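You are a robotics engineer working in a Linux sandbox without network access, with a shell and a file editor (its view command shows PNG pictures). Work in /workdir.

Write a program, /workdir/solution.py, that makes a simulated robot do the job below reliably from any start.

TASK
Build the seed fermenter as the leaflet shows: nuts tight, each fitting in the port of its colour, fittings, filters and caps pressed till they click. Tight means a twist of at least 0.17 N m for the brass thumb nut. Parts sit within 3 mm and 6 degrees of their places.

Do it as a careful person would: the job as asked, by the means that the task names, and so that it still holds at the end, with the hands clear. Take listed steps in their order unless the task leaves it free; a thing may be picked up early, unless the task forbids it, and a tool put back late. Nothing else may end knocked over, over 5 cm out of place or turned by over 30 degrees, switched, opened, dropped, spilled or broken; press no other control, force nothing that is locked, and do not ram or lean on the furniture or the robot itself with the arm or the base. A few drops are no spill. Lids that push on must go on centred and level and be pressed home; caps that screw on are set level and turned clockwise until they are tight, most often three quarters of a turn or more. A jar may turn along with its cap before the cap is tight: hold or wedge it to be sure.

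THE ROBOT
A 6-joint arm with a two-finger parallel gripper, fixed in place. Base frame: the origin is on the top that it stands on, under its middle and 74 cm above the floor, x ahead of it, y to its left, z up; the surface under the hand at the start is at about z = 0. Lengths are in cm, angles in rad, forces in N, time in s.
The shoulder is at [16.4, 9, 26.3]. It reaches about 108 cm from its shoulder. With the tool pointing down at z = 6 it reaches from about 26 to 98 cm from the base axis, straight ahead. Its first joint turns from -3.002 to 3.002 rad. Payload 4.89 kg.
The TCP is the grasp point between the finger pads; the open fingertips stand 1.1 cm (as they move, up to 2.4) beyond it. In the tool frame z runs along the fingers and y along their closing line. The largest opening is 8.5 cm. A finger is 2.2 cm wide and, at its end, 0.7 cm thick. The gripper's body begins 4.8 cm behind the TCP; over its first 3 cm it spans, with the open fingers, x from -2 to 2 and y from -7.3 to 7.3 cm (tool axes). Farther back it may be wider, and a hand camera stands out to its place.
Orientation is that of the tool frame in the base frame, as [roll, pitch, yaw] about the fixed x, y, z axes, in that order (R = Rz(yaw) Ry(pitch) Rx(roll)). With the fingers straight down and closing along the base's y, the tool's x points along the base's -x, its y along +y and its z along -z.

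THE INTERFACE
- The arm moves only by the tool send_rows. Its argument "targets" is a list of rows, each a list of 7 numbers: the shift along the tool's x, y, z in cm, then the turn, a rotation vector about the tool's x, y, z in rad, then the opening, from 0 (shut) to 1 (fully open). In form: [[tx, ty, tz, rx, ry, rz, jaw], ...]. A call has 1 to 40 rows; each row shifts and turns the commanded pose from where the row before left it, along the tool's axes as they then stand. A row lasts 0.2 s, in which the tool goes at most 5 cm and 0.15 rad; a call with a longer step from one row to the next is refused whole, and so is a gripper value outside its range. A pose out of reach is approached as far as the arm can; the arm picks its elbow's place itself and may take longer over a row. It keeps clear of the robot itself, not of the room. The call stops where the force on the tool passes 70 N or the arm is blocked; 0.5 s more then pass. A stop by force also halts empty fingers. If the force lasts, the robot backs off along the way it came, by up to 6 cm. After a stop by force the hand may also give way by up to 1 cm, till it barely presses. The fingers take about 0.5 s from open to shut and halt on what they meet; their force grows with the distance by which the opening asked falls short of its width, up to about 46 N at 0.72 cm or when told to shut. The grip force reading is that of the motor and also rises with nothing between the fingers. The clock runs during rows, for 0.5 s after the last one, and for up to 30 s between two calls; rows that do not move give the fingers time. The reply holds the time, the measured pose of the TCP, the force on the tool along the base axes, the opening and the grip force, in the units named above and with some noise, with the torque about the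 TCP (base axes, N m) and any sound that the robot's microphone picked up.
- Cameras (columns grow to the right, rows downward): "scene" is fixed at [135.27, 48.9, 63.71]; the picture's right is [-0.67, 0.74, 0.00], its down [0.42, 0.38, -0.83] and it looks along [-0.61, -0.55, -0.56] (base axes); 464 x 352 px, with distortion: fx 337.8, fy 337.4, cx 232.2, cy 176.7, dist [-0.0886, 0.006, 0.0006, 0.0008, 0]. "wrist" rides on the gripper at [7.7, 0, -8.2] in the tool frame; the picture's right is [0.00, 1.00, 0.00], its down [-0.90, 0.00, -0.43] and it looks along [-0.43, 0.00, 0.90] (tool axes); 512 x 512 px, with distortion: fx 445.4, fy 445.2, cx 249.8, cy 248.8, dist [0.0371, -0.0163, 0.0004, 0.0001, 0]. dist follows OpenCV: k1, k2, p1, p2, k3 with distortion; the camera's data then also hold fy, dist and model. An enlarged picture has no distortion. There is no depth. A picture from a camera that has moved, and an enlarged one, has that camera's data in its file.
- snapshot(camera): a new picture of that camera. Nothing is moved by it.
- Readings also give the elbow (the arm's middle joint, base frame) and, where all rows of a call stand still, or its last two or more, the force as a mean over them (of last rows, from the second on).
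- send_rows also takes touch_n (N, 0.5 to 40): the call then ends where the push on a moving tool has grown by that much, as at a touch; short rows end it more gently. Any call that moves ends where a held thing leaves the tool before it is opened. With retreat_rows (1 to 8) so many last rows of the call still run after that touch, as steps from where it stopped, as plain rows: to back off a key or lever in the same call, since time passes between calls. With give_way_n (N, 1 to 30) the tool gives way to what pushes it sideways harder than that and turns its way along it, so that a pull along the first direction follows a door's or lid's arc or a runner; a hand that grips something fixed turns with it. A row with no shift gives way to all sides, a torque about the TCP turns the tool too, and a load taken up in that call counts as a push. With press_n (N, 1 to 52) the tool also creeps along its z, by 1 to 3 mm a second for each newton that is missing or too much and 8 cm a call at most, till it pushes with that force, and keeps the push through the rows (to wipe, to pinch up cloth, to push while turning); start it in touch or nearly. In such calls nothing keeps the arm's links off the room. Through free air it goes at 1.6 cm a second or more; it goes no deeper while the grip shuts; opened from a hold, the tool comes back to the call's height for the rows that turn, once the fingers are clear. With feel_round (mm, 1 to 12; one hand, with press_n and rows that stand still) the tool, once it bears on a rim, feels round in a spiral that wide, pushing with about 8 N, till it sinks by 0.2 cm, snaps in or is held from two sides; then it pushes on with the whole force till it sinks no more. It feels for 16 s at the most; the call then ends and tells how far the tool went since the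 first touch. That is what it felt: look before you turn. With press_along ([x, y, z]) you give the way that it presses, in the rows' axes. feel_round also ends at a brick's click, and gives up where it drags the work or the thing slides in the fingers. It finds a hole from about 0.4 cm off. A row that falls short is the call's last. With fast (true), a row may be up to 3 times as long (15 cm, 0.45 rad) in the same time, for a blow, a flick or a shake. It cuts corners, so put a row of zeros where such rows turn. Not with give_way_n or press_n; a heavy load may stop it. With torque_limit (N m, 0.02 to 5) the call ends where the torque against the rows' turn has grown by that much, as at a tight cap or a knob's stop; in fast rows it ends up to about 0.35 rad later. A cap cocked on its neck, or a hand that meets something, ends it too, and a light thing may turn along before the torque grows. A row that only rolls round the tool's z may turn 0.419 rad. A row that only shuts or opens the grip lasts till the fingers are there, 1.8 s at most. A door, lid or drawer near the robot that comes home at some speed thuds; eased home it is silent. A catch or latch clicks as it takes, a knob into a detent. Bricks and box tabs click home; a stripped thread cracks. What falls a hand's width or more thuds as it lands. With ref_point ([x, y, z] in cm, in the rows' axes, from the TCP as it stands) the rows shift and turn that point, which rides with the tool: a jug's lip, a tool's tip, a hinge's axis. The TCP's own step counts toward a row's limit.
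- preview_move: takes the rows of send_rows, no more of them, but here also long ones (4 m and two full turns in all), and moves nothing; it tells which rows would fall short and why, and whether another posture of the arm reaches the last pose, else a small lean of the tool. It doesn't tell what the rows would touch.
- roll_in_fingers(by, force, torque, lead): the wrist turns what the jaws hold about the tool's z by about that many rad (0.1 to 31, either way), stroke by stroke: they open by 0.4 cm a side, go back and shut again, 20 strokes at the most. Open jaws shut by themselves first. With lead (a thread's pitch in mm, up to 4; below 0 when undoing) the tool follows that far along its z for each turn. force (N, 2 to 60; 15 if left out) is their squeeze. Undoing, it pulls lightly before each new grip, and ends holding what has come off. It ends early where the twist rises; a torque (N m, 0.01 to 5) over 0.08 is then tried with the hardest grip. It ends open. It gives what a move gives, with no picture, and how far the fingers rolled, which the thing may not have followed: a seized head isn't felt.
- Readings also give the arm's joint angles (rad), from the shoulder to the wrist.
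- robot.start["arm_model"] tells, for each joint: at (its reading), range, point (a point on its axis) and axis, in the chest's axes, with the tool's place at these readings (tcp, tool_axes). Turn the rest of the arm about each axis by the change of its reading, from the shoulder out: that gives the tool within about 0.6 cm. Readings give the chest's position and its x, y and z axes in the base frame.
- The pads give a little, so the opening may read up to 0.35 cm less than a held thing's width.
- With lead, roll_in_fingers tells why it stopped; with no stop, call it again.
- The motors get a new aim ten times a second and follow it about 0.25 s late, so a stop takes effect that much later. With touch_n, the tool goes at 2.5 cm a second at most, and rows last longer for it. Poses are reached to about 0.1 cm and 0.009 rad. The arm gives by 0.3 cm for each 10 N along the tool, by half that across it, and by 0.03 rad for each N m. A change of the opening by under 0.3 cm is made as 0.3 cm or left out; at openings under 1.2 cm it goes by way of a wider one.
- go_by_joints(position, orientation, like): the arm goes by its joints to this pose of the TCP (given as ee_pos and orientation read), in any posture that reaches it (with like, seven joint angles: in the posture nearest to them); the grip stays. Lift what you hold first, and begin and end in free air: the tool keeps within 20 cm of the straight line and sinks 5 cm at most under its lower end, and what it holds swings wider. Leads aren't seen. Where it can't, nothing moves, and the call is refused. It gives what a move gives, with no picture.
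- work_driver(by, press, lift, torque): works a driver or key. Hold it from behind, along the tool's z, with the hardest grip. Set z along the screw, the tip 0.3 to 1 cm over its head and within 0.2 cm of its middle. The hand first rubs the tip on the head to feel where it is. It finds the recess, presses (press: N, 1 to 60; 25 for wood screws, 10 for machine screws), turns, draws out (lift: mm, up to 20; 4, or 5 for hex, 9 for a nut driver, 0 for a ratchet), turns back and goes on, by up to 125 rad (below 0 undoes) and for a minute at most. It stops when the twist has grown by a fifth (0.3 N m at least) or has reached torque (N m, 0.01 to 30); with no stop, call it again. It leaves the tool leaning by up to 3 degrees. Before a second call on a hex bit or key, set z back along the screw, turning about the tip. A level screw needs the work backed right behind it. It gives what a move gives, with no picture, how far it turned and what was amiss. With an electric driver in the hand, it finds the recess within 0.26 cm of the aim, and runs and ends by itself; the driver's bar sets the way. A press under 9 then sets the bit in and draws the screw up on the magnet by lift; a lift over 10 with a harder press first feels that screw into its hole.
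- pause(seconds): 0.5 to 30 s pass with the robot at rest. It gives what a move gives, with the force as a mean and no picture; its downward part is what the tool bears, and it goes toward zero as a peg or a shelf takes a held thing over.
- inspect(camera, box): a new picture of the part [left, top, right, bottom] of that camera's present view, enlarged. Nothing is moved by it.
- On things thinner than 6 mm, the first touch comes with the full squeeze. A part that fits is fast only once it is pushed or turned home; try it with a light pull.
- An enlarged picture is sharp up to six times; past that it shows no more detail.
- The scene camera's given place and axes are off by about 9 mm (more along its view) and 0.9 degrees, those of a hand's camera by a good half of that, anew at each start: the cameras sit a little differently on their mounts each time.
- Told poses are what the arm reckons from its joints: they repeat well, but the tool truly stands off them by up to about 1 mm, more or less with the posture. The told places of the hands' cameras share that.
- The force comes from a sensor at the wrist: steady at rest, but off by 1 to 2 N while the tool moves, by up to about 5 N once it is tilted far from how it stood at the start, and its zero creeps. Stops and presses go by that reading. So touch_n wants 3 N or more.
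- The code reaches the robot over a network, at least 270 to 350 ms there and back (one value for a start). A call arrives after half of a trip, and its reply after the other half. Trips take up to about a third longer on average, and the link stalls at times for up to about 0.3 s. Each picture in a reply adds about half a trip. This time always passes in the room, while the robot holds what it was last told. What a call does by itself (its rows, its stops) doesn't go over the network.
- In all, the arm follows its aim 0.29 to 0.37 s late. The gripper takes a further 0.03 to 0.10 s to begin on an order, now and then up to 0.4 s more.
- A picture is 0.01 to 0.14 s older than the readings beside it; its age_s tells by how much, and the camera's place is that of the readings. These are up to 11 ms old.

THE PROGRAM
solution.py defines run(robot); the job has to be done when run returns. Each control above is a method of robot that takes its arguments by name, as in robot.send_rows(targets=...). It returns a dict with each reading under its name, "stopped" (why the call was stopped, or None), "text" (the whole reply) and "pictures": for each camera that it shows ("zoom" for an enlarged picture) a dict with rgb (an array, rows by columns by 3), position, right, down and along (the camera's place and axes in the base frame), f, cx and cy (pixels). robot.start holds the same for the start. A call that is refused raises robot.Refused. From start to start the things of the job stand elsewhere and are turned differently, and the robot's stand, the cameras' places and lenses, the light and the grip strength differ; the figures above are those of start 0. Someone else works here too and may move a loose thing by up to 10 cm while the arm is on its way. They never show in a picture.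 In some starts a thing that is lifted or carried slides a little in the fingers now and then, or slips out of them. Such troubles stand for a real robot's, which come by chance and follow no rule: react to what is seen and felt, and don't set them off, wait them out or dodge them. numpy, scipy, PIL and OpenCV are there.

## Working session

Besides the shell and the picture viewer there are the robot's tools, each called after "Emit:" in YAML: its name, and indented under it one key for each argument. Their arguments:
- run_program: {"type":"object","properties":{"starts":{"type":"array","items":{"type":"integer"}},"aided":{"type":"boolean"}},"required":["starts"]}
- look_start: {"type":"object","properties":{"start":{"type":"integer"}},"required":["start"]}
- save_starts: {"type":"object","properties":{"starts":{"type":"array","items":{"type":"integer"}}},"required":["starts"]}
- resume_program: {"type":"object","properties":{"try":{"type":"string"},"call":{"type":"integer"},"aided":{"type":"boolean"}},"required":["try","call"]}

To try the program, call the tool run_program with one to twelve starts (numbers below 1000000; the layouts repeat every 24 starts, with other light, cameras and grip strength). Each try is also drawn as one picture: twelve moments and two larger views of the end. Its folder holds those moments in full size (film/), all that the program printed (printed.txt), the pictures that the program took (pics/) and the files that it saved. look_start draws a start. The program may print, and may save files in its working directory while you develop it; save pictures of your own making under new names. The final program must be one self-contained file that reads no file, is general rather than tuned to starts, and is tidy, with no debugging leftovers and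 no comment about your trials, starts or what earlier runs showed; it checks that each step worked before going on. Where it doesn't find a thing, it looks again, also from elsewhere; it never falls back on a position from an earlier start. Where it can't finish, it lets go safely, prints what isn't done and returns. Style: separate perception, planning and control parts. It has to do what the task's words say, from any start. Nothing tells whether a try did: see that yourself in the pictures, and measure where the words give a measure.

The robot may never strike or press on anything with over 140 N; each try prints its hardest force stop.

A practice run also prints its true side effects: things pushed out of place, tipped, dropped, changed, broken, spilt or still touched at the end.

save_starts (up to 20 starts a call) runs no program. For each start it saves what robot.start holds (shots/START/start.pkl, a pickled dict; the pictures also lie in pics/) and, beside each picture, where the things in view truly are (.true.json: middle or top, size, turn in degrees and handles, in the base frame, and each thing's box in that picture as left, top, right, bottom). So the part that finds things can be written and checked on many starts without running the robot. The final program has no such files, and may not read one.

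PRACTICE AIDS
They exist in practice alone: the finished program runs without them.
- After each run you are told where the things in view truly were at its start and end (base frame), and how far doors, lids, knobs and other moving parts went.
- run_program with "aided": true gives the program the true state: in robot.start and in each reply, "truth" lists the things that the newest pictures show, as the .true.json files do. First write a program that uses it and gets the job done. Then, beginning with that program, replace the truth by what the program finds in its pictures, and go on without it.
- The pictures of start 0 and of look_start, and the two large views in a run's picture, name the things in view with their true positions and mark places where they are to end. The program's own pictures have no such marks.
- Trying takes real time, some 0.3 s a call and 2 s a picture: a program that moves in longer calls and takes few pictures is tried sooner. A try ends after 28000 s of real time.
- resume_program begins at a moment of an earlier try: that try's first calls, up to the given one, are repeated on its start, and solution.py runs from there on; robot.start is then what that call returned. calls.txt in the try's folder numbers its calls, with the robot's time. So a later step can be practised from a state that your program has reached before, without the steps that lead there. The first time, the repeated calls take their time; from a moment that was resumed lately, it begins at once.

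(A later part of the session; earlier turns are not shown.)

```bash
cd /workdir && ls -la . src && cat src/p0_head.py src/p1_parts.py
```

```text
.:
total 96
drwxr-xr-x  8 agent agent 4096 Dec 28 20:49 .
drwxr-xr-x 22 root  root  4096 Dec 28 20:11 ..
-rw-r--r--  1 agent agent  743 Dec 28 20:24 an1.py
-rw-r--r--  1 agent agent 2235 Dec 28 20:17 base.py
-rw-r--r--  1 agent agent 1726 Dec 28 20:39 cal1.py
-rw-r--r--  1 agent agent 1083 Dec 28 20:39 cal2.py
-rw-r--r--  1 agent agent 2395 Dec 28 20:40 cal3.py
-rw-r--r--  1 agent agent 2199 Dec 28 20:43 cal4.py
-rw-r--r--  1 agent agent 2654 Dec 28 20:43 cal5.py
-rw-r--r--  1 agent agent 1160 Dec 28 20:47 cal6.py
-rw-r--r--  1 agent agent 3415 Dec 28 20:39 dev.py
-rw-r--r--  1 agent agent 1581 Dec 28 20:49 dev2.py
-rw-r--r--  1 agent agent  589 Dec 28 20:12 mont.py
-rw-r--r--  1 agent agent  196 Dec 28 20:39 mount0.pkl
drwxr-xr-x  2 agent agent 4096 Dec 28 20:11 pics
drwxr-xr-x 10 agent agent 4096 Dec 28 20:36 runs
drwxr-xr-x 14 agent agent 4096 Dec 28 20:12 shots
-rw-r--r--  1 agent agent 6265 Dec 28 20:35 solution.py
drwxr-xr-x  2 agent agent 4096 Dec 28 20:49 src
drwxr-xr-x  3 agent agent 4096 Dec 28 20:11 start0
-rw-r--r--  1 agent agent  820 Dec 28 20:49 t1.py
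drwxr-xr-x  2 agent agent 4096 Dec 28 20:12 v

src:
total 64
drwxr-xr-x 2 agent agent  4096 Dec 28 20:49 .
drwxr-xr-x 8 agent agent  4096 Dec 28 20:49 ..
-rw-r--r-- 1 agent agent  4999 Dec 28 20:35 kin.py
-rw-r--r-- 1 agent agent  2013 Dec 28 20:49 p0_head.py
-rw-r--r-- 1 agent agent 11503 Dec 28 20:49 p1_parts.py
-rw-r--r-- 1 agent agent 17888 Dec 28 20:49 p2_vision.py
-rw-r--r-- 1 agent agent 10488 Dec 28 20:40 vis.py
"""Builds the seed fermenter of the leaflet.

The program has five parts: what is known of the parts, perception (their edges are fitted to pictures
of the wrist camera), planning (reach and clearance), control (moves and touches) and the job itself.
Lengths are in cm, angles in rad, forces in N. A pose is a 4 x 4 matrix, in the base frame unless named otherwise.
"""
from dataclasses import dataclass

import cv2
import numpy as np
from scipy.spatial.transform import Rotation

UP = np.array([0.0, 0.0, 1.0])
inverse, norm = np.linalg.inv, np.linalg.norm


class Trouble(Exception):
    """A step did not work out."""


def turn(vector):
    return cv2.Rodrigues(np.array(vector, float))[0]


def turn_between(a, b):
    """Rotation vector, in the base axes, that takes pose a's axes to pose b's."""
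    return Rotation.from_matrix(b[:3, :3] @ a[:3, :3].T).as_rotvec()


def frame(position=(0, 0, 0), axes=np.eye(3)):
    pose = np.eye(4)
    pose[:3, :3], pose[:3, 3] = axes, position
    return pose


def upright(position, yaw=0.0):
    return frame(position, turn(yaw * UP))


def moved(pose, shift=(0, 0, 0), spin=(0, 0, 0), pivot=None):
    """The pose turned about the pivot (its own origin if none is given), then shifted."""
    pivot = pose[:3, 3] if pivot is None else pivot
    axes = turn(spin)
    return frame(pivot + axes @ (pose[:3, 3] - pivot) + shift, axes @ pose[:3, :3])


def apply(pose, points):
    return np.asarray(points, float) @ pose[:3, :3].T + pose[:3, 3]


def unit(vector):
    return np.asarray(vector, float) / max(norm(vector), 1e-9)


def polar(radius, angle):
    return radius * np.cos(angle), radius * np.sin(angle)


def wrap(angle, period=2 * np.pi):
    return (angle + period / 2) % period - period / 2


def yaw_of(pose):
    return np.arctan2(pose[1, 0] - pose[0, 1], pose[0, 0] + pose[1, 1])


def lean_of(pose):
    """Rotation vector that stands the pose's z axis upright."""
    return unit(np.cross(pose[:3, 2], UP)) * np.arccos(np.clip(pose[2, 2], -1, 1))


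# ------------------------------------------------------------------------------------------------
# The parts
# ------------------------------------------------------------------------------------------------

class Shape:
    """Upright round bodies (x, y, outline of (radius, height)), drawn circles (x, y, z, radius) and straight edges.

    Screens are further bodies that hide what lies behind them but have no edges of their own.
    """

    def __init__(self, bodies, circles=(), lines=(), screens=()):
        self.bodies = [(x, y, np.array(outline, float)) for x, y, outline in bodies]
        self.drawn = len(circles)
        self.circles = list(circles) + [(x, y, z, r) for x, y, outline in self.bodies for r, z in outline]
        self.lines = [(np.array(a, float), np.array(b, float)) for a, b in lines]
        self.cones = np.array([(x, y, *a, *b) for x, y, outline in list(bodies) + list(screens)
                               for a, b in zip(outline, outline[1:]) if b[1] - a[1] > 0.03]).reshape(-1, 6)

    def outline_edges(self, eye):
        """The straight sides of the bodies, as an eye at this place sees them."""
        for x, y, outline in self.bodies:
            far, toward = np.hypot(eye[0] - x, eye[1] - y), np.arctan2(eye[1] - y, eye[0] - x)
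            for (r0, z0), (r1, z1) in zip(outline, outline[1:]):
                if z1 - z0 > 0.2:
                    cosine = (r0 + (r1 - r0) / (z1 - z0) * (eye[2] - z0)) / max(far, 1e-6)
                    for angle in toward + np.arccos(cosine) * np.array([1, -1]) if abs(cosine) < 0.98 else ():
                        yield np.r_[polar(r0, angle), z0] + [x, y, 0], np.r_[polar(r1, angle), z1] + [x, y, 0]

    def edges(self, eye, gap):
        """Points about gap apart, and their tangents, on the edges that an eye at this place can see."""
        points, tangents, lifts = [], [], []
        for index, (x, y, z, r) in enumerate(self.circles):
            a = np.linspace(0, 2 * np.pi, int(np.clip(2 * np.pi * r / gap, 14, 100)), endpoint=False)
            points.append(np.c_[x + r * np.cos(a), y + r * np.sin(a), z + 0 * a])
            tangents.append(np.c_[-np.sin(a), np.cos(a), 0 * a])
            lifts.append(np.full(len(a), 0.12 * (index < self.drawn)))
        for a, b in self.lines + list(self.outline_edges(eye)):
            count = int(np.clip(norm(b - a) / gap, 1, 40))
            points.append(a + np.outer((np.arange(count) + 0.5) / count, b - a))
            tangents.append(np.tile(unit(b - a), (count, 1)))
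            lifts.append(np.zeros(count))
        points, tangents = np.vstack(points), np.vstack(tangents)
        seen = ~self.hides(points + np.outer(np.concatenate(lifts), UP), eye, -0.012)
        return points[seen], tangents[seen]

    def hides(self, points, eye, margin):
        """Which of the points lie behind the shape, grown by the margin, for an eye at this place."""
        x, y, r0, z0, r1, z1 = self.cones.T[:, :, None]
        rx, ry, rz = (eye - points).T
        rz = np.where(abs(rz) < 1e-6, 1e-6, rz)
        dx, dy, z = points[:, 0] - x, points[:, 1] - y, points[:, 2]
        a, b = (z0 - margin - z) / rz, (z1 + margin - z) / rz
        first, last = np.maximum(np.minimum(a, b), 0), np.minimum(np.maximum(a, b), 1)
        nearest = np.clip(-(dx * rx + dy * ry) / np.maximum(rx * rx + ry * ry, 1e-9), first, last)
        inside = np.zeros(dx.shape, bool)
        for t in (nearest, first, last):
            radius = r0 + (r1 - r0) * np.clip((z + t * rz - z0) / (z1 - z0), 0, 1) + margin
            inside |= np.hypot(dx + t * rx, dy + t * ry) < radius
        return (inside & (first < last)).any(0)


def lathe(outline, circles=(), lines=()):
    """A shape that is round about its z axis; circles are given as (radius, height)."""
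    return Shape([(0, 0, outline)], [(0, 0, z, r) for r, z in circles], lines)


def blades(count, *edges):
    return [(turn(angle * UP) @ a, turn(angle * UP) @ b)
            for angle in np.arange(count) * 2 * np.pi / count for a, b in edges]


@dataclass(frozen=True, eq=False)
class Kind:
    """What is known of a part. Heights are in its own frame: from its foot, or from a fitting's shoulder."""
    name: str
    shape: Shape
    colour: str
    patch: tuple             # inner radius, outer radius and height of a face of that colour
    signs: tuple             # circles (radius, height) by which it is spotted from above
    bulk: tuple              # rings (x, y, inner radius, outer radius, bottom, top) that it fills
    width: float = 0.0       # between the fingers
    grip: float = 0.0        # height down to which the fingertips may reach
    wall: float = 0.0        # distance of the grasp from its axis
    rest: float = 0.0        # height of its frame above the bench before it is fitted
    period: float = 0.0      # turn after which it looks the same; 0 if it is round

    @property
    def bottom(self):
        return min(ring[4] for ring in self.bulk)

    @property
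    def top(self):
        return max(ring[5] for ring in self.bulk)

    @property
    def radius(self):
        return max(np.hypot(ring[0], ring[1]) + ring[3] for ring in self.bulk)


def stack(*steps):
    """Bulk of solid cylinders (radius, bottom, top) on the axis."""
    return tuple((0, 0, 0, *step) for step in steps)


STUDS = [polar(6.6, angle) for angle in np.radians([90, 205, 335])]
PORTS = [polar(3.5, angle) for angle in np.radians(np.arange(0, 360, 60))]
COLLAR, SPINDLE_TOP, RIM, POST_TOP, STUD_TOP = 3.9, 11.5, 12.1, 12.7, 15.0
PLATE_THICKNESS, BOSS_TOP = 1.2, 3.4
RACK_TOP, RACK_PITCH = 9.15, 4.4

SPINDLE = lathe([(0.3, COLLAR), (0.3, SPINDLE_TOP - 0.11), (0.19, SPINDLE_TOP)])
STUD_OUTLINE = [(0.3, POST_TOP), (0.3, STUD_TOP - 0.1), (0.2, STUD_TOP)]

VESSEL = Kind(
    'vessel',
    Shape([(0, 0, [(8.0, 0.1), (8.0, 2.43), (7.72, 2.75)]), SPINDLE.bodies[0]]
          + [(x, y, [(0.5, 2.75), (0.5, POST_TOP)] + STUD_OUTLINE) for x, y in STUDS],
          [(0, 0, RIM, 5.08), (0, 0, 3.37, 4.81), (0, 0, COLLAR, 0.77)]),
    'white', (5.8, 7.6, 2.75), ((8.0, 2.4), (4.81, 3.4)),
    stack((8.0, 0, 3.4), (0.3, 0, SPINDLE_TOP)) + ((0, 0, 4.8, 5.1, 0, RIM),)
    + tuple((x, y, 0, r, 0, top) for x, y in STUDS for r, top in ((0.5, POST_TOP), (0.3, STUD_TOP))),
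    period=2 * np.pi)

TURBINE = Kind(
    'turbine',
    lathe([(0.75, 0.03), (0.75, 1.14), (1.49, 1.14), (1.49, 1.26), (0.75, 1.26), (0.75, 2.37)], [(0.333, 2.3)],
          blades(6, *[((0.95, y, 1.64), (2.1, y, 1.64)) for y in (-0.075, 0.075)])),
    'steel', (0.8, 1.4, 1.26), ((0.75, 2.4), (0.35, 2.3), (1.49, 1.26)), stack((0.75, 0, 2.4), (2.1, 0.7, 1.66)),
    width=1.5, grip=1.8, period=np.pi / 3)

SLEEVE = Kind(
    'sleeve', lathe([(0.75, 0.05), (0.75, 1.98)], [(0.333, 1.9)]),
    'white', (0.45, 0.7, 2.0), ((0.75, 2.0), (0.35, 1.9)), stack((0.75, 0, 2.0)), width=1.5, grip=1.1)

IMPELLER = Kind(
    'impeller',
    lathe([(0.75, 0.05), (0.75, 2.38)], [(0.333, 2.3)],
          blades(3, ((0.8, 0.62, 1.64), (2.2, 0.62, 1.64)), ((0.8, -0.61, 0.77), (2.2, -0.61, 0.77)),
                 ((2.2, -0.61, 0.77), (2.2, 0.62, 1.64)))),
    'teal', (0.4, 0.75, 2.4), ((0.75, 2.4), (0.35, 2.3)), stack((0.75, 0, 2.4), (2.3, 0.7, 1.7)),
    width=1.5, grip=1.82, period=2 * np.pi / 3)

SPINDLE_CAP = Kind(
    'spindle cap', lathe([(0.75, 0.05), (0.75, 1.3), (0.63, 1.41)]),
    'purple', (0, 0.65, 1.4), ((0.75, 1.3),), stack((0.75, 0, 1.4)), width=1.5, grip=0.3)

SEAL = Kind(
    'seal ring',
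    Shape([], [(0, 0, 0.68, 5.35), (0, 0, 1.1, 5.35), (0, 0, 1.1, 4.3), (0, 0, 0.0, 4.3)]),
    'red', (4.4, 5.2, 1.15), ((5.35, 1.0), (4.3, 1.1)), ((0, 0, 4.3, 5.35, 0, 1.2),),
    width=1.05, grip=0.25, wall=4.825)

PLATE = Kind(
    'head plate',
    Shape([(0, 0, [(1.1, PLATE_THICKNESS), (1.1, BOSS_TOP - 0.03)])],
          [(x, y, PLATE_THICKNESS, r) for x, y in PORTS for r in (1.197, 0.77)]
          + [(x, y, PLATE_THICKNESS - 0.08, 0.367) for x, y in STUDS],
          screens=[(0, 0, [(5.8, 0), (5.8, 1.0)])]
          + [(k * x, k * y, [(r, 0), (r, 1.0)]) for x, y in STUDS for k, r in ((0.6, 3.1), (0.85, 1.95), (1, 1.25))]),
    'beige', (1.2, 5.6, PLATE_THICKNESS), ((5.75, PLATE_THICKNESS), (1.1, BOSS_TOP)),
    stack((5.8, 0, PLATE_THICKNESS), (1.1, 0, BOSS_TOP))
    + tuple((k * x, k * y, 0, r, 0, PLATE_THICKNESS) for x, y in STUDS for k, r in ((0.7, 2.7), (1, 1.25))),
    width=2.2, grip=1.6, period=2 * np.pi)

NUT = Kind(
    'thumb nut', lathe([(0.8, 0.03), (0.8, 0.6), (1.195, 0.6), (1.195, 1.55)], [(0.356, 1.63)]),
    'brass', (0.45, 1.1, 1.65), ((1.2, 1.55), (0.36, 1.63)), stack((1.2, 0, 1.7)), width=2.4, grip=0.5)


def fitting(name, colour, shaft, head, stem=None):
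    """A fitting with a coloured head of this height on a shaft, and a stem (radius, height) on top."""
    outline = shaft + [(0.6, -1.2), (0.6, 0), (0.847, 0.03), (0.847, head - 0.1)]
    bulk = ((0.6, shaft[0][1] if shaft else -1.2, 0), (0.85, 0, head))
    if stem:
        outline += [(stem[0], head), (stem[0], head + stem[1] - 0.08)]
        bulk += ((stem[0], head, head + stem[1]),)
    return Kind(name, lathe(outline), colour, (0.55, 0.8, head), ((0.85, head - 0.1),), stack(*bulk),
                width=1.7, grip=max(head - 1.9, 0.6), rest=RACK_TOP)


BUNG = fitting('blanking bung', 'black', [], 2.4)
ACIDITY_PROBE = fitting('acidity probe', 'red', [(0.3, -8.1), (0.57, -7.2), (0.57, -1.25)], 3.0, (0.5, 0.93))
OXYGEN_PROBE = fitting('oxygen probe', 'blue', [(0.57, -8.1), (0.57, -1.25)], 3.0, (0.5, 0.93))
SENSOR = fitting('temperature sensor', 'yellow', [(0.25, -7.9), (0.25, -1.25)], 2.6, (0.5, 0.93))
SPARGER = fitting('air sparger', 'green', [(0.45, -8.3), (0.45, -6.9), (0.3, -6.8), (0.3, -1.25)], 4.0, (0.3, 1.03))
SAMPLE_PIPE = fitting('sample pipe', 'orange', [(0.3, -8.3), (0.3, -1.25)], 3.0, (0.3, 1.03))
PORT_FITTINGS = (BUNG, ACIDITY_PROBE, OXYGEN_PROBE, SENSOR, SPARGER, SAMPLE_PIPE)

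CONDENSER = Kind(
    'condenser',
    lathe([(0.5, -1.2), (0.5, 0), (0.8, 0.03)]
          + [(r, 0.5 + 0.5 * fin + dz) for fin in range(8) for r, dz in ((0.8, 0), (1.09, 0), (1.09, 0.16), (0.8, 0.16))]
          + [(0.8, 4.5), (0.3, 4.6), (0.3, 5.5)]),
    'steel', (0.35, 1.0, 4.4), ((1.09, 4.15), (0.8, 4.5), (0.3, 5.5)),
    stack((0.5, -1.2, 0), (1.1, 0, 4.6), (0.3, 4.6, 5.6)), width=2.2, grip=2.0, rest=RACK_TOP)


def air_filter(name, colour, neck, radius, face):
    shape = lathe([(neck, 0.03), (neck, 1.18), (radius, 1.18), (radius, 1.9), (0.28, 2.06), (0.28, 2.9)],
                  [(face, 2.06), (0.42, 2.06)])
    return Kind(name, shape, colour, (face, radius, 2.0), ((radius, 1.9),),
                stack((neck, 0, 1.1), (radius, 1.0, 2.1), (0.3, 2.1, 3.0)), width=2 * radius, grip=0.8)


INLET_FILTER = air_filter('inlet filter', 'green', 0.655, 1.3, 1.0)
EXHAUST_FILTER = air_filter('exhaust filter', 'white', 0.7, 1.7, 1.375)
SAMPLE_CAP = Kind(
    'sample cap', lathe([(0.7, 0.05), (0.7, 1.47), (0.55, 1.61)]),
    'orange', (0, 0.6, 1.6), ((0.7, 1.45),), stack((0.7, 0, 1.6)), width=1.4, grip=0.4)

ALL_PARTS = (VESSEL, PLATE, SEAL, *PORT_FITTINGS[1:], CONDENSER, BUNG, IMPELLER, SPINDLE_CAP, INLET_FILTER,
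             SAMPLE_CAP, NUT, NUT, NUT, EXHAUST_FILTER, SLEEVE, TURBINE)


@dataclass(eq=False)
class Thing:
    """One part in the room. Its pose is None while its place is not known."""
    kind: Kind
    pose: np.ndarray = None
    mounted: bool = False

    @property
    def middle(self):
        return apply(self.pose, (0, 0, (max(self.kind.bottom, 0) + self.kind.top) / 2))
```

```bash
cd /workdir && cat src/p2_vision.py && cat dev2.py && cat t1.py
```

```text
# ------------------------------------------------------------------------------------------------
# Perception
# ------------------------------------------------------------------------------------------------

CAMERA_PITCH = np.radians(25.5)
MOUNT = frame((7.7, 0, -8.2), turn((0, -CAMERA_PITCH, 0)) @ turn(np.pi / 2 * UP))
HUES = {'red': (3, 9, 0.45), 'orange': (21, 8, 0.55), 'beige': (34, 14, 0.15), 'brass': (42, 12, 0.3),
        'yellow': (47, 10, 0.5), 'green': (132, 25, 0.3), 'teal': (184, 20, 0.25), 'blue': (221, 16, 0.5),
        'purple': (268, 25, 0.25)}


def fingertip(opening):
    """How far the fingertips stand beyond the TCP at this opening."""
    return np.sqrt(5.75 ** 2 - (opening / 2 - 0.57) ** 2) - 3.3


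def ramp(value, low, high):
    return np.clip((value - low) / (high - low), 0, 1)


def likeness(rgb, bench, colour):
    """For each pixel, from 0 to 1, how much it looks like the colour in a light that shows the bench as given."""
    hue, saturation, value = cv2.split(cv2.cvtColor((rgb / bench).astype(np.float32), cv2.COLOR_RGB2HSV))
    if colour == 'white':
        return ramp(saturation, 0.25, 0.15) * ramp(value, 0.95, 1.2)
    if colour == 'steel':
        return ramp(saturation, 0.3, 0.18) * ramp(value, 0.3, 0.5)
    if colour == 'black':
        return ramp(value, 0.75, 0.45) * ramp(saturation * value, 0.14, 0.07)
    centre, spread, least = HUES[colour]
    return np.exp(-(wrap(hue - centre, 360) / spread) ** 4) * ramp(saturation, least - 0.08, least + 0.08)


def sample(image, at):
    at = at.astype(np.float32)
    return cv2.remap(image, at[..., 0], at[..., 1], cv2.INTER_LINEAR, borderMode=cv2.BORDER_CONSTANT)


def edge_tensor(rgb, blur):
    """Edge power and its two parts by direction (cos 2a, sin 2a), and the power that mere grain reaches."""
    image = cv2.GaussianBlur(22 * np.sqrt(rgb.astype(np.float32) + 8), (0, 0), blur)
    gx, gy = cv2.Sobel(image, -1, 1, 0, scale=0.125), cv2.Sobel(image, -1, 0, 1, scale=0.125)
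    xx, yy, xy = (gx * gx).mean(2), (gy * gy).mean(2), (gx * gy).mean(2)
    grain = max(9 * float(np.percentile((xx + yy)[::3, ::3], 40)), (1.2 / blur) ** 2)
    return np.dstack([xx + yy, xx - yy, 2 * xy]), grain


class View:
    """An undistorted picture of the wrist camera, with the tool's pose and opening when it was taken."""

    def __init__(self, picture, opening):
        self.rgb, self.opening = picture['rgb'], opening
        self.focal, self.centre = picture['f'], np.array([picture['cx'], picture['cy']])
        self.size = np.array(self.rgb.shape[1::-1])
        axes = Rotation.from_matrix(np.array([picture['right'], picture['down'], picture['along']]).T)
        self.tool = frame(picture['position'], axes.as_matrix()) @ inverse(MOUNT)
        self.tensors = {}

    def pixels(self, in_camera):
        return in_camera[..., :2] / np.maximum(in_camera[..., 2:], 0.1) * self.focal + self.centre

    def tensor(self, blur):
        if blur not in self.tensors:
            self.tensors[blur] = edge_tensor(self.rgb, blur)
        return self.tensors[blur]

    def behind_fingers(self, in_tool, eye):
        """Which points, in the tool frame, the fingers hide from an eye at this place."""
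        ray = in_tool - eye
        ray = np.where(abs(ray) < 1e-6, 1e-6, ray)
        half, tip = self.opening / 2, fingertip(self.opening)
        hidden = np.zeros(in_tool.shape[:-1], bool)
        for side in (1, -1):
            for x, outer, end in ((1.18, 1.2, tip + 0.08), (2.0, 3.2, tip - 3.4)):
                a = (np.array([-x, side * (half - 0.03), -8]) - eye) / ray
                b = (np.array([x, side * (half + outer), end]) - eye) / ray
                hidden |= np.minimum(a, b).max(-1) < np.minimum(np.maximum(a, b).min(-1), 1)
        return hidden


class Sight:
    """A shape's edges in one view.

    place(x) gives the shape's pose in the camera's frame for the unknowns x; veil tells which points, in
    that frame, something else hides.
    """

    def __init__(self, view, shape, place, veil):
        self.view, self.shape, self.place, self.veil = view, shape, place, veil
        self.at = self.normal = self.double = self.scale = self.slope = None

    def linearise(self, x):
        """Projects the edges, and notes how they move with the unknowns. False if too few are in view."""
        pose, view = self.place(x), self.view
        eye = inverse(pose)[:3, 3]
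        points, tangents = self.shape.edges(eye, 7 * norm(eye) / view.focal)
        seen = apply(pose, points)
        at = view.pixels(seen)
        keep = (at > 3).all(1) & (at < view.size - 4).all(1) & (seen[:, 2] > 1) & ~self.veil(seen)
        points, self.at, self.scale = points[keep], at[keep], view.focal / seen[keep, 2]
        along = view.pixels(apply(pose, points + 0.01 * tangents[keep])) - self.at
        self.normal = along[:, ::-1] * [1, -1] / np.maximum(norm(along, axis=1), 1e-9)[:, None]
        self.double = np.c_[self.normal[:, 0] ** 2 - self.normal[:, 1] ** 2, 2 * self.normal.prod(1)]
        self.slope = np.stack([(view.pixels(apply(self.place(x + step), points)) - self.at) / 1e-4
                               for step in 1e-4 * np.eye(len(x))], 2)
        return len(points) >= 10

    def pace(self):
        """How far each edge point moves across its edge, in cm, for a unit of each unknown."""
        return np.einsum('ni,nik->nk', self.normal, self.slope) / self.scale[:, None]

    def agreement(self, steps, width):
        """For each trial step of the unknowns, how well edges of the right direction lie within this width."""
        tensor, grain = self.view.tensor(1.2)
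        field = tensor[..., 1:] / (tensor[..., :1] + grain)
        field = cv2.GaussianBlur(field, (0, 0), max(width * np.median(self.scale), 0.5))
        few = slice(None, None, len(self.at) // 400 + 1)
        return np.concatenate([
            (sample(field, self.at[few] + np.einsum('nik,mk->mni', self.slope[few], part)) * self.double[few])
            .sum(2).mean(1) for part in np.array_split(steps, len(steps) // 2000 + 1)])

    def offsets(self, width):
        """From each edge point to the picture's best edge within about this width: its distance and its worth."""
        reach = max(2.5 * width * np.median(self.scale), 3)
        tensor, grain = self.view.tensor(1.2 if reach < 16 else 2.4)
        steps = np.linspace(-reach, reach, int(np.clip(3 * reach, 15, 61)))
        across = sample(tensor, self.at[:, None] + steps[None, :, None] * self.normal[:, None])
        strength = np.sqrt(np.maximum((across[..., 1:] * self.double[:, None]).sum(2), 0))
        left, mid, right = strength[:, :-2], strength[:, 1:-1], strength[:, 2:]
        worth = np.where((mid >= left) & (mid > right), mid ** 2 / (across[:, 1:-1, 0] + grain), 0)
        best = np.argmax(worth * np.sqrt(mid) * np.exp(-0.5 * (2.5 * steps[1:-1] / reach) ** 2), 1)
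        pick = np.arange(len(best)), best
        curve = np.minimum(left[pick] - 2 * mid[pick] + right[pick], -1e-6)
        pixels = steps[1:-1][best] + np.clip(0.5 * (left[pick] - right[pick]) / curve, -0.5, 0.5) * (steps[1] - steps[0])
        return pixels / self.scale, ramp(worth[pick], 0.25, 0.75)


def search(sight, x, spans):
    """The best of ever finer grids of the unknowns round x; spans gives the half range of each."""
    x, spans = np.array(x, float), np.array(spans, float)
    count = 12 if np.count_nonzero(spans) < 4 else 6
    for _ in range(4):
        if not sight.linearise(x):
            break
        pace = np.maximum(np.sqrt((sight.pace() ** 2).mean(0)), 1e-6)
        width = max((spans * pace).max() / count, 0.02)
        axes = [np.linspace(-span, span, 2 * int(np.ceil(span * p / width)) + 1) for span, p in zip(spans, pace)]
        steps = np.stack(np.meshgrid(*axes), -1).reshape(-1, len(x))
        x += steps[np.argmax(sight.agreement(steps, 0.7 * width))]
        if width < 0.035:
            break
        spans = np.minimum(spans, 2.5 * width / pace)
    return x


def refine(sights, x, spread, widths=(0.06, 0.04, 0.025, 0.015)):
    """Robust least squares on the edges' offsets, with the unknowns expected within spread of zero.

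    Returns the unknowns and the share of the edges that the pictures confirm.
    """
    x, prior, quality = np.array(x, float), np.diag(1 / np.square(spread)), 0.0
    for width in widths:
        usable = [sight for sight in sights if sight.linearise(x)]
        if not usable:
            return x, 0.0
        pace = np.vstack([sight.pace() for sight in usable])
        gap, worth = np.hstack([sight.offsets(width) for sight in usable])
        limit = np.maximum(width, 1 / np.concatenate([sight.scale for sight in usable]))
        step = np.zeros(len(x))
        for _ in range(4):
            weight = worth / (1 + ((gap - pace @ step) / limit) ** 2) ** 2 / (3 * limit) ** 2
            step = np.linalg.solve(pace.T @ (pace * weight[:, None]) + prior, pace.T @ (weight * gap) - prior @ x)
        x += step
        quality = float(np.mean(worth * (abs(gap - pace @ step) < 1.3 * limit)))
    return x, quality


class Eye:
    """The wrist camera: takes views and fits the parts' shapes to them."""

    CELL = 0.1

    def __init__(self, robot, arm):
        self.robot, self.arm = robot, arm
        self.mount = MOUNT.copy()
        self.bench = 0.0
        self.bench_colour = np.full(3, 150.0)

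    def camera(self, view):
        return view.tool @ self.mount

    def look(self, point=None, radius=None):
        """A view of this radius round the point, or of all that the camera sees."""
        box = [0, 0, 512, 512]
        if point is not None:
            x, y, depth = apply(inverse(self.arm.pose @ self.mount), point)
            depth = max(depth, 1.0)
            half = np.clip(445 * radius / depth * (1 + (x * x + y * y) / depth ** 2), 43, 255)
            centre = np.clip(250 + 445 * np.array([x, y]) / depth, half, 511 - half)
            box = [int(v) for v in (*(centre - half), *(centre + half))]
        view = View(self.robot.inspect(camera='wrist', box=box)['pictures']['zoom'], self.arm.opening)
        self.arm.pose = view.tool
        return view

    def note_bench(self, views):
        """Learns in what colour the light shows the bench, which fills most of these views."""
        pixels = np.vstack([view.rgb[:340:6, 100:400:6].reshape(-1, 3) for view in views]).astype(float)
        grey = pixels[(np.ptp(pixels, axis=1) < 0.25 * pixels.max(1)) & (pixels.max(1) > 50)]
        self.bench_colour = np.median(grey if len(grey) > 100 else pixels, 0)

    def veil(self, view, others):
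        """A test for points in the camera's frame: do the fingers or these other things hide them?"""
        frames = [(thing.kind, inverse(thing.pose) @ self.camera(view)) for thing in others if thing.pose is not None]

        def hidden(points):
            result = view.behind_fingers(apply(self.mount, points), self.mount[:3, 3])
            for kind, into in frames:
                result |= kind.shape.hides(apply(into, points), into[:3, 3], 0.03)
            return result
        return hidden

    def fit(self, shape, pose, views, spread, spans=None, others=(), axes=np.eye(3), pivot=None):
        """Fits the shape, starting from this pose. Returns its pose and the share of its edges that was found.

        spread tells how far it may be off, spans how far to search: three shifts and three turns along these axes.
        """
        free = np.flatnonzero(spread)

        def posed(x):
            change = np.zeros(6)
            change[free] = x
            return moved(pose, axes @ change[:3], axes @ change[3:], pivot)

        def sight(view):
            into = inverse(self.camera(view))
            return Sight(view, shape, lambda x: into @ posed(x), self.veil(view, others))

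        sights = [sight(view) for view in views]
        x = np.zeros(len(free)) if spans is None else search(sights[0], np.zeros(len(free)), np.array(spans)[free])
        x, quality = refine(sights, x, np.array(spread)[free])
        return posed(x), quality

    def calibrate(self, sightings):
        """Finds how the camera truly sits on the hand, from (thing, views) seen from several sides."""
        def posed(index, x):
            change = x[6 + 4 * index:]
            return moved(sightings[index][0].pose, change[:3], change[3] * UP)

        def mounted(x):
            return self.mount @ frame(x[:3], turn(x[3:6]))

        def sight(index, view):
            return Sight(view, sightings[index][0].kind.shape,
                         lambda x: inverse(view.tool @ mounted(x)) @ posed(index, x), self.veil(view, ()))

        spread = np.array([0.5] * 3 + [0.015] * 3 + [1, 1, 0.5, 0.1] * len(sightings))
        rows, gaps = [], []
        for index, (thing, views) in enumerate(sightings):
            for view in views:
                pose, quality = self.fit(thing.kind.shape, thing.pose, [view], (2, 2, 1, 0.02, 0.02, 0.1),
                                         (1.5, 1.5, 0, 0, 0, 0.05))
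                found, model = inverse(self.camera(view)) @ pose, sight(index, view)
                if quality > 0.3:
                    marks = np.array([(x, y, z) for x, y, z, _ in thing.kind.shape.circles])

                    def spots(x, model=model, marks=marks, view=view):
                        return view.pixels(apply(model.place(x), marks)).ravel() / view.focal * 1000
                    start = spots(0 * spread)
                    rows.append(np.array([(spots(step) - start) / 1e-4 for step in 1e-4 * np.eye(len(spread))]).T)
                    gaps.append(view.pixels(apply(found, marks)).ravel() / view.focal * 1000 - start)
        if len(rows) < 4:
            raise Trouble('too few good views to calibrate the camera')
        pace = np.vstack(rows)
        x = np.linalg.solve(pace.T @ pace + np.diag(1 / spread ** 2), pace.T @ np.concatenate(gaps))
        x, quality = refine([sight(index, view) for index, (_, views) in enumerate(sightings) for view in views],
                            x, spread, (0.08, 0.05, 0.03, 0.02, 0.015))
        poses = [posed(index, x) for index in range(len(sightings))]
        self.mount = mounted(x)
        return poses, quality

    def colour_share(self, view, pose, patch, colour, others=()):
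        """How much of a ring-shaped patch (inner radius, outer radius, height) at this pose has the colour."""
        inner, outer, height = patch
        radii, angles = np.meshgrid(np.linspace(inner, outer, 7)[1:-1], np.linspace(0, 6.2, 32))
        points = apply(inverse(self.camera(view)) @ pose, np.c_[(*polar(radii.ravel(), angles.ravel()),
                                                                 np.full(radii.size, height))])
        at = view.pixels(points)
        seen = (at > 0).all(1) & (at < view.size - 1).all(1) & ~self.veil(view, others)(points)
        if seen.sum() < 10:
            return 0.0
        return float(likeness(sample(view.rgb, at[None, seen]), self.bench_colour, colour).mean())

    def plan_view(self, view, grid, height):
        """The picture as if seen from straight above, true to scale at this height, and where it is valid."""
        points = apply(inverse(self.camera(view)), np.dstack([grid, np.full(grid.shape[:2], height)]))
        at = view.pixels(points)
        valid = (at > 1).all(2) & (at < view.size - 2).all(2) & (points[..., 2] > 1)
        return sample(view.rgb, at), cv2.erode(valid.astype(np.float32), np.ones((5, 5)))

    def footprint(self, view):
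        """A grid of the places (x, y) on the bench that the view covers."""
        camera = self.camera(view)
        corners = np.array([(0, 0), (1, 0), (0, 1), (1, 1)]) * view.size
        rays = np.c_[(corners - view.centre) / view.focal, np.ones(4)] @ camera[:3, :3].T
        ends = camera[:2, 3] + rays[:, :2] * ((camera[2, 3] - self.bench) / np.maximum(-rays[:, 2], 0.75))[:, None]
        low, high = np.minimum(ends.min(0), camera[:2, 3]), np.maximum(ends.max(0), camera[:2, 3])
        return np.dstack(np.meshgrid(np.arange(low[0], high[0], self.CELL), np.arange(low[1], high[1], self.CELL)))

    def spot(self, view, kind, count=6):
        """The likeliest places (score, position) in the view for a part of this kind that stands upright."""
        grid, foot = self.footprint(view), self.bench + kind.rest

        def disc(radius):
            steps = np.arange(-int(radius / self.CELL) - 3, int(radius / self.CELL) + 4) * self.CELL
            x, y = np.meshgrid(steps, steps)
            return np.hypot(x, y), np.arctan2(y, x)

        def spread_over(image, kernel):
            return cv2.filter2D(image, cv2.CV_32F, kernel.astype(np.float32), borderType=cv2.BORDER_CONSTANT)

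        edges = 0
        for radius, height in kind.signs:
            rgb, valid = self.plan_view(view, grid, foot + height)
            tensor, _ = edge_tensor(rgb, 0.7)
            field = tensor[..., 1:] / (tensor[..., :1] + 16) * valid[..., None]
            far, angle = disc(radius)
            ring = np.exp(-0.5 * ((far - radius) / (0.06 + 0.015 * radius)) ** 2)
            ring /= ring.sum() * len(kind.signs)
            edges += spread_over(field[..., 0], ring * np.cos(2 * angle))
            edges += spread_over(field[..., 1], ring * np.sin(2 * angle))
        inner, outer, height = kind.patch
        rgb, valid = self.plan_view(view, grid, foot + height)
        far, _ = disc(outer)
        face = (far >= inner) & (far <= outer)
        colour = spread_over(likeness(rgb, self.bench_colour, kind.colour) * valid, face / face.sum())
        score = (np.maximum(edges, 0) + 0.1) * colour
        peaks = np.argwhere((score >= cv2.dilate(score, np.ones((15, 15)))) & (score > 0.06))
        peaks = sorted(peaks, key=lambda peak: -score[tuple(peak)])[:count]
        return [(float(score[row, column]), np.r_[grid[row, column], foot]) for row, column in peaks]


import pickle,glob,time,os,sys,json
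import numpy as np,cv2
np.set_printoptions(suppress=True,linewidth=200,precision=3)
for f in sorted(glob.glob('/workdir/src/p[0-9]*.py')): exec(compile(open(f).read(),f,'exec'))
def last(k=1): return sorted(glob.glob('/workdir/runs/*'))[-k]
def rundir(run=None): return last() if run is None else glob.glob('/workdir/runs/%03d_*'%run)[0] if isinstance(run,int) else run
def load(run=None): return pickle.load(open(rundir(run)+'/shots.pkl','rb'))
def show(ims,cols=4,size=400,out='/workdir/v/a.png',labels=None):
    rows=(len(ims)+cols-1)//cols
    M=np.zeros((rows*size,cols*size,3),np.uint8)
    for k,i in enumerate(ims):
        if isinstance(i,dict): i=i['rgb']
        if hasattr(i,'rgb'): i=i.rgb
        s=size/max(i.shape[:2]); i=cv2.resize(np.ascontiguousarray(i),None,fx=s,fy=s,interpolation=cv2.INTER_AREA if s<1 else cv2.INTER_CUBIC)[:size,:size].copy()
        if labels: cv2.putText(i,str(labels[k]),(3,14),0,0.45,(255,255,0),1)
        M[k//cols*size:k//cols*size+i.shape[0],k%cols*size:k%cols*size+i.shape[1]]=i
    cv2.imwrite(out,M[...,::-1])
def overlay(eye,shape,pose,view,others=()):
    s=Sight(view,shape,lambda x:np.linalg.inv(eye.camera(view))@pose,eye.veil(view,others))
    im=cv2.resize(view.rgb,None,fx=2,fy=2,interpolation=cv2.INTER_CUBIC)
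    if s.linearise(np.zeros(1)):
        o,w=s.offsets(0.02)
        for u,o,w,sc in zip(s.at,o,w,s.scale):
            cv2.circle(im,tuple(np.round((u*2+0.5)*8).astype(int)),20,(0,255,0) if w>0.3 and abs(o)<max(1.3/sc,0.02) else (255,0,255),-1,cv2.LINE_AA,3)
    return im
from dev2 import *
S=load(7); e=Eye(None,None); print(MOUNT[:3,:3])
V=[View(s,8.5) for s in S if s['tag']=='plate']; S9=load(9); W=[View(s,8.5) for s in S9 if s['tag']=='vessel']
t=time.time()
P=Thing(PLATE,upright([93.5,-10.2,0],3.17)); Q=Thing(VESSEL,upright([72.4,-1.2,0],3.02))
for sub in ([(P,V)],[(P,[V[i] for i in (0,1,4,5,8,10)])],[(P,[V[i] for i in (0,1,4,5,8,10)]),(Q,W[:3])],[(Q,W)]):
    e=Eye(None,None); poses,q=e.calibrate(sub); d=inverse(MOUNT)@e.mount
    print(d[:3,3],turn_between(np.eye(4),d),[p[:3,3] for p in poses],q,time.time()-t)
O=[View(s,8.5) for s in S[:5]]; e.note_bench(O); print(e.bench_colour)
for k in dict.fromkeys(ALL_PARTS):
    t=time.time(); c=sorted([(round(s,2),p[:2].round(1).tolist()) for v in O for s,p in e.spot(v,k)],reverse=True); print(k.name,c[:6],round(time.time()-t,1))
```

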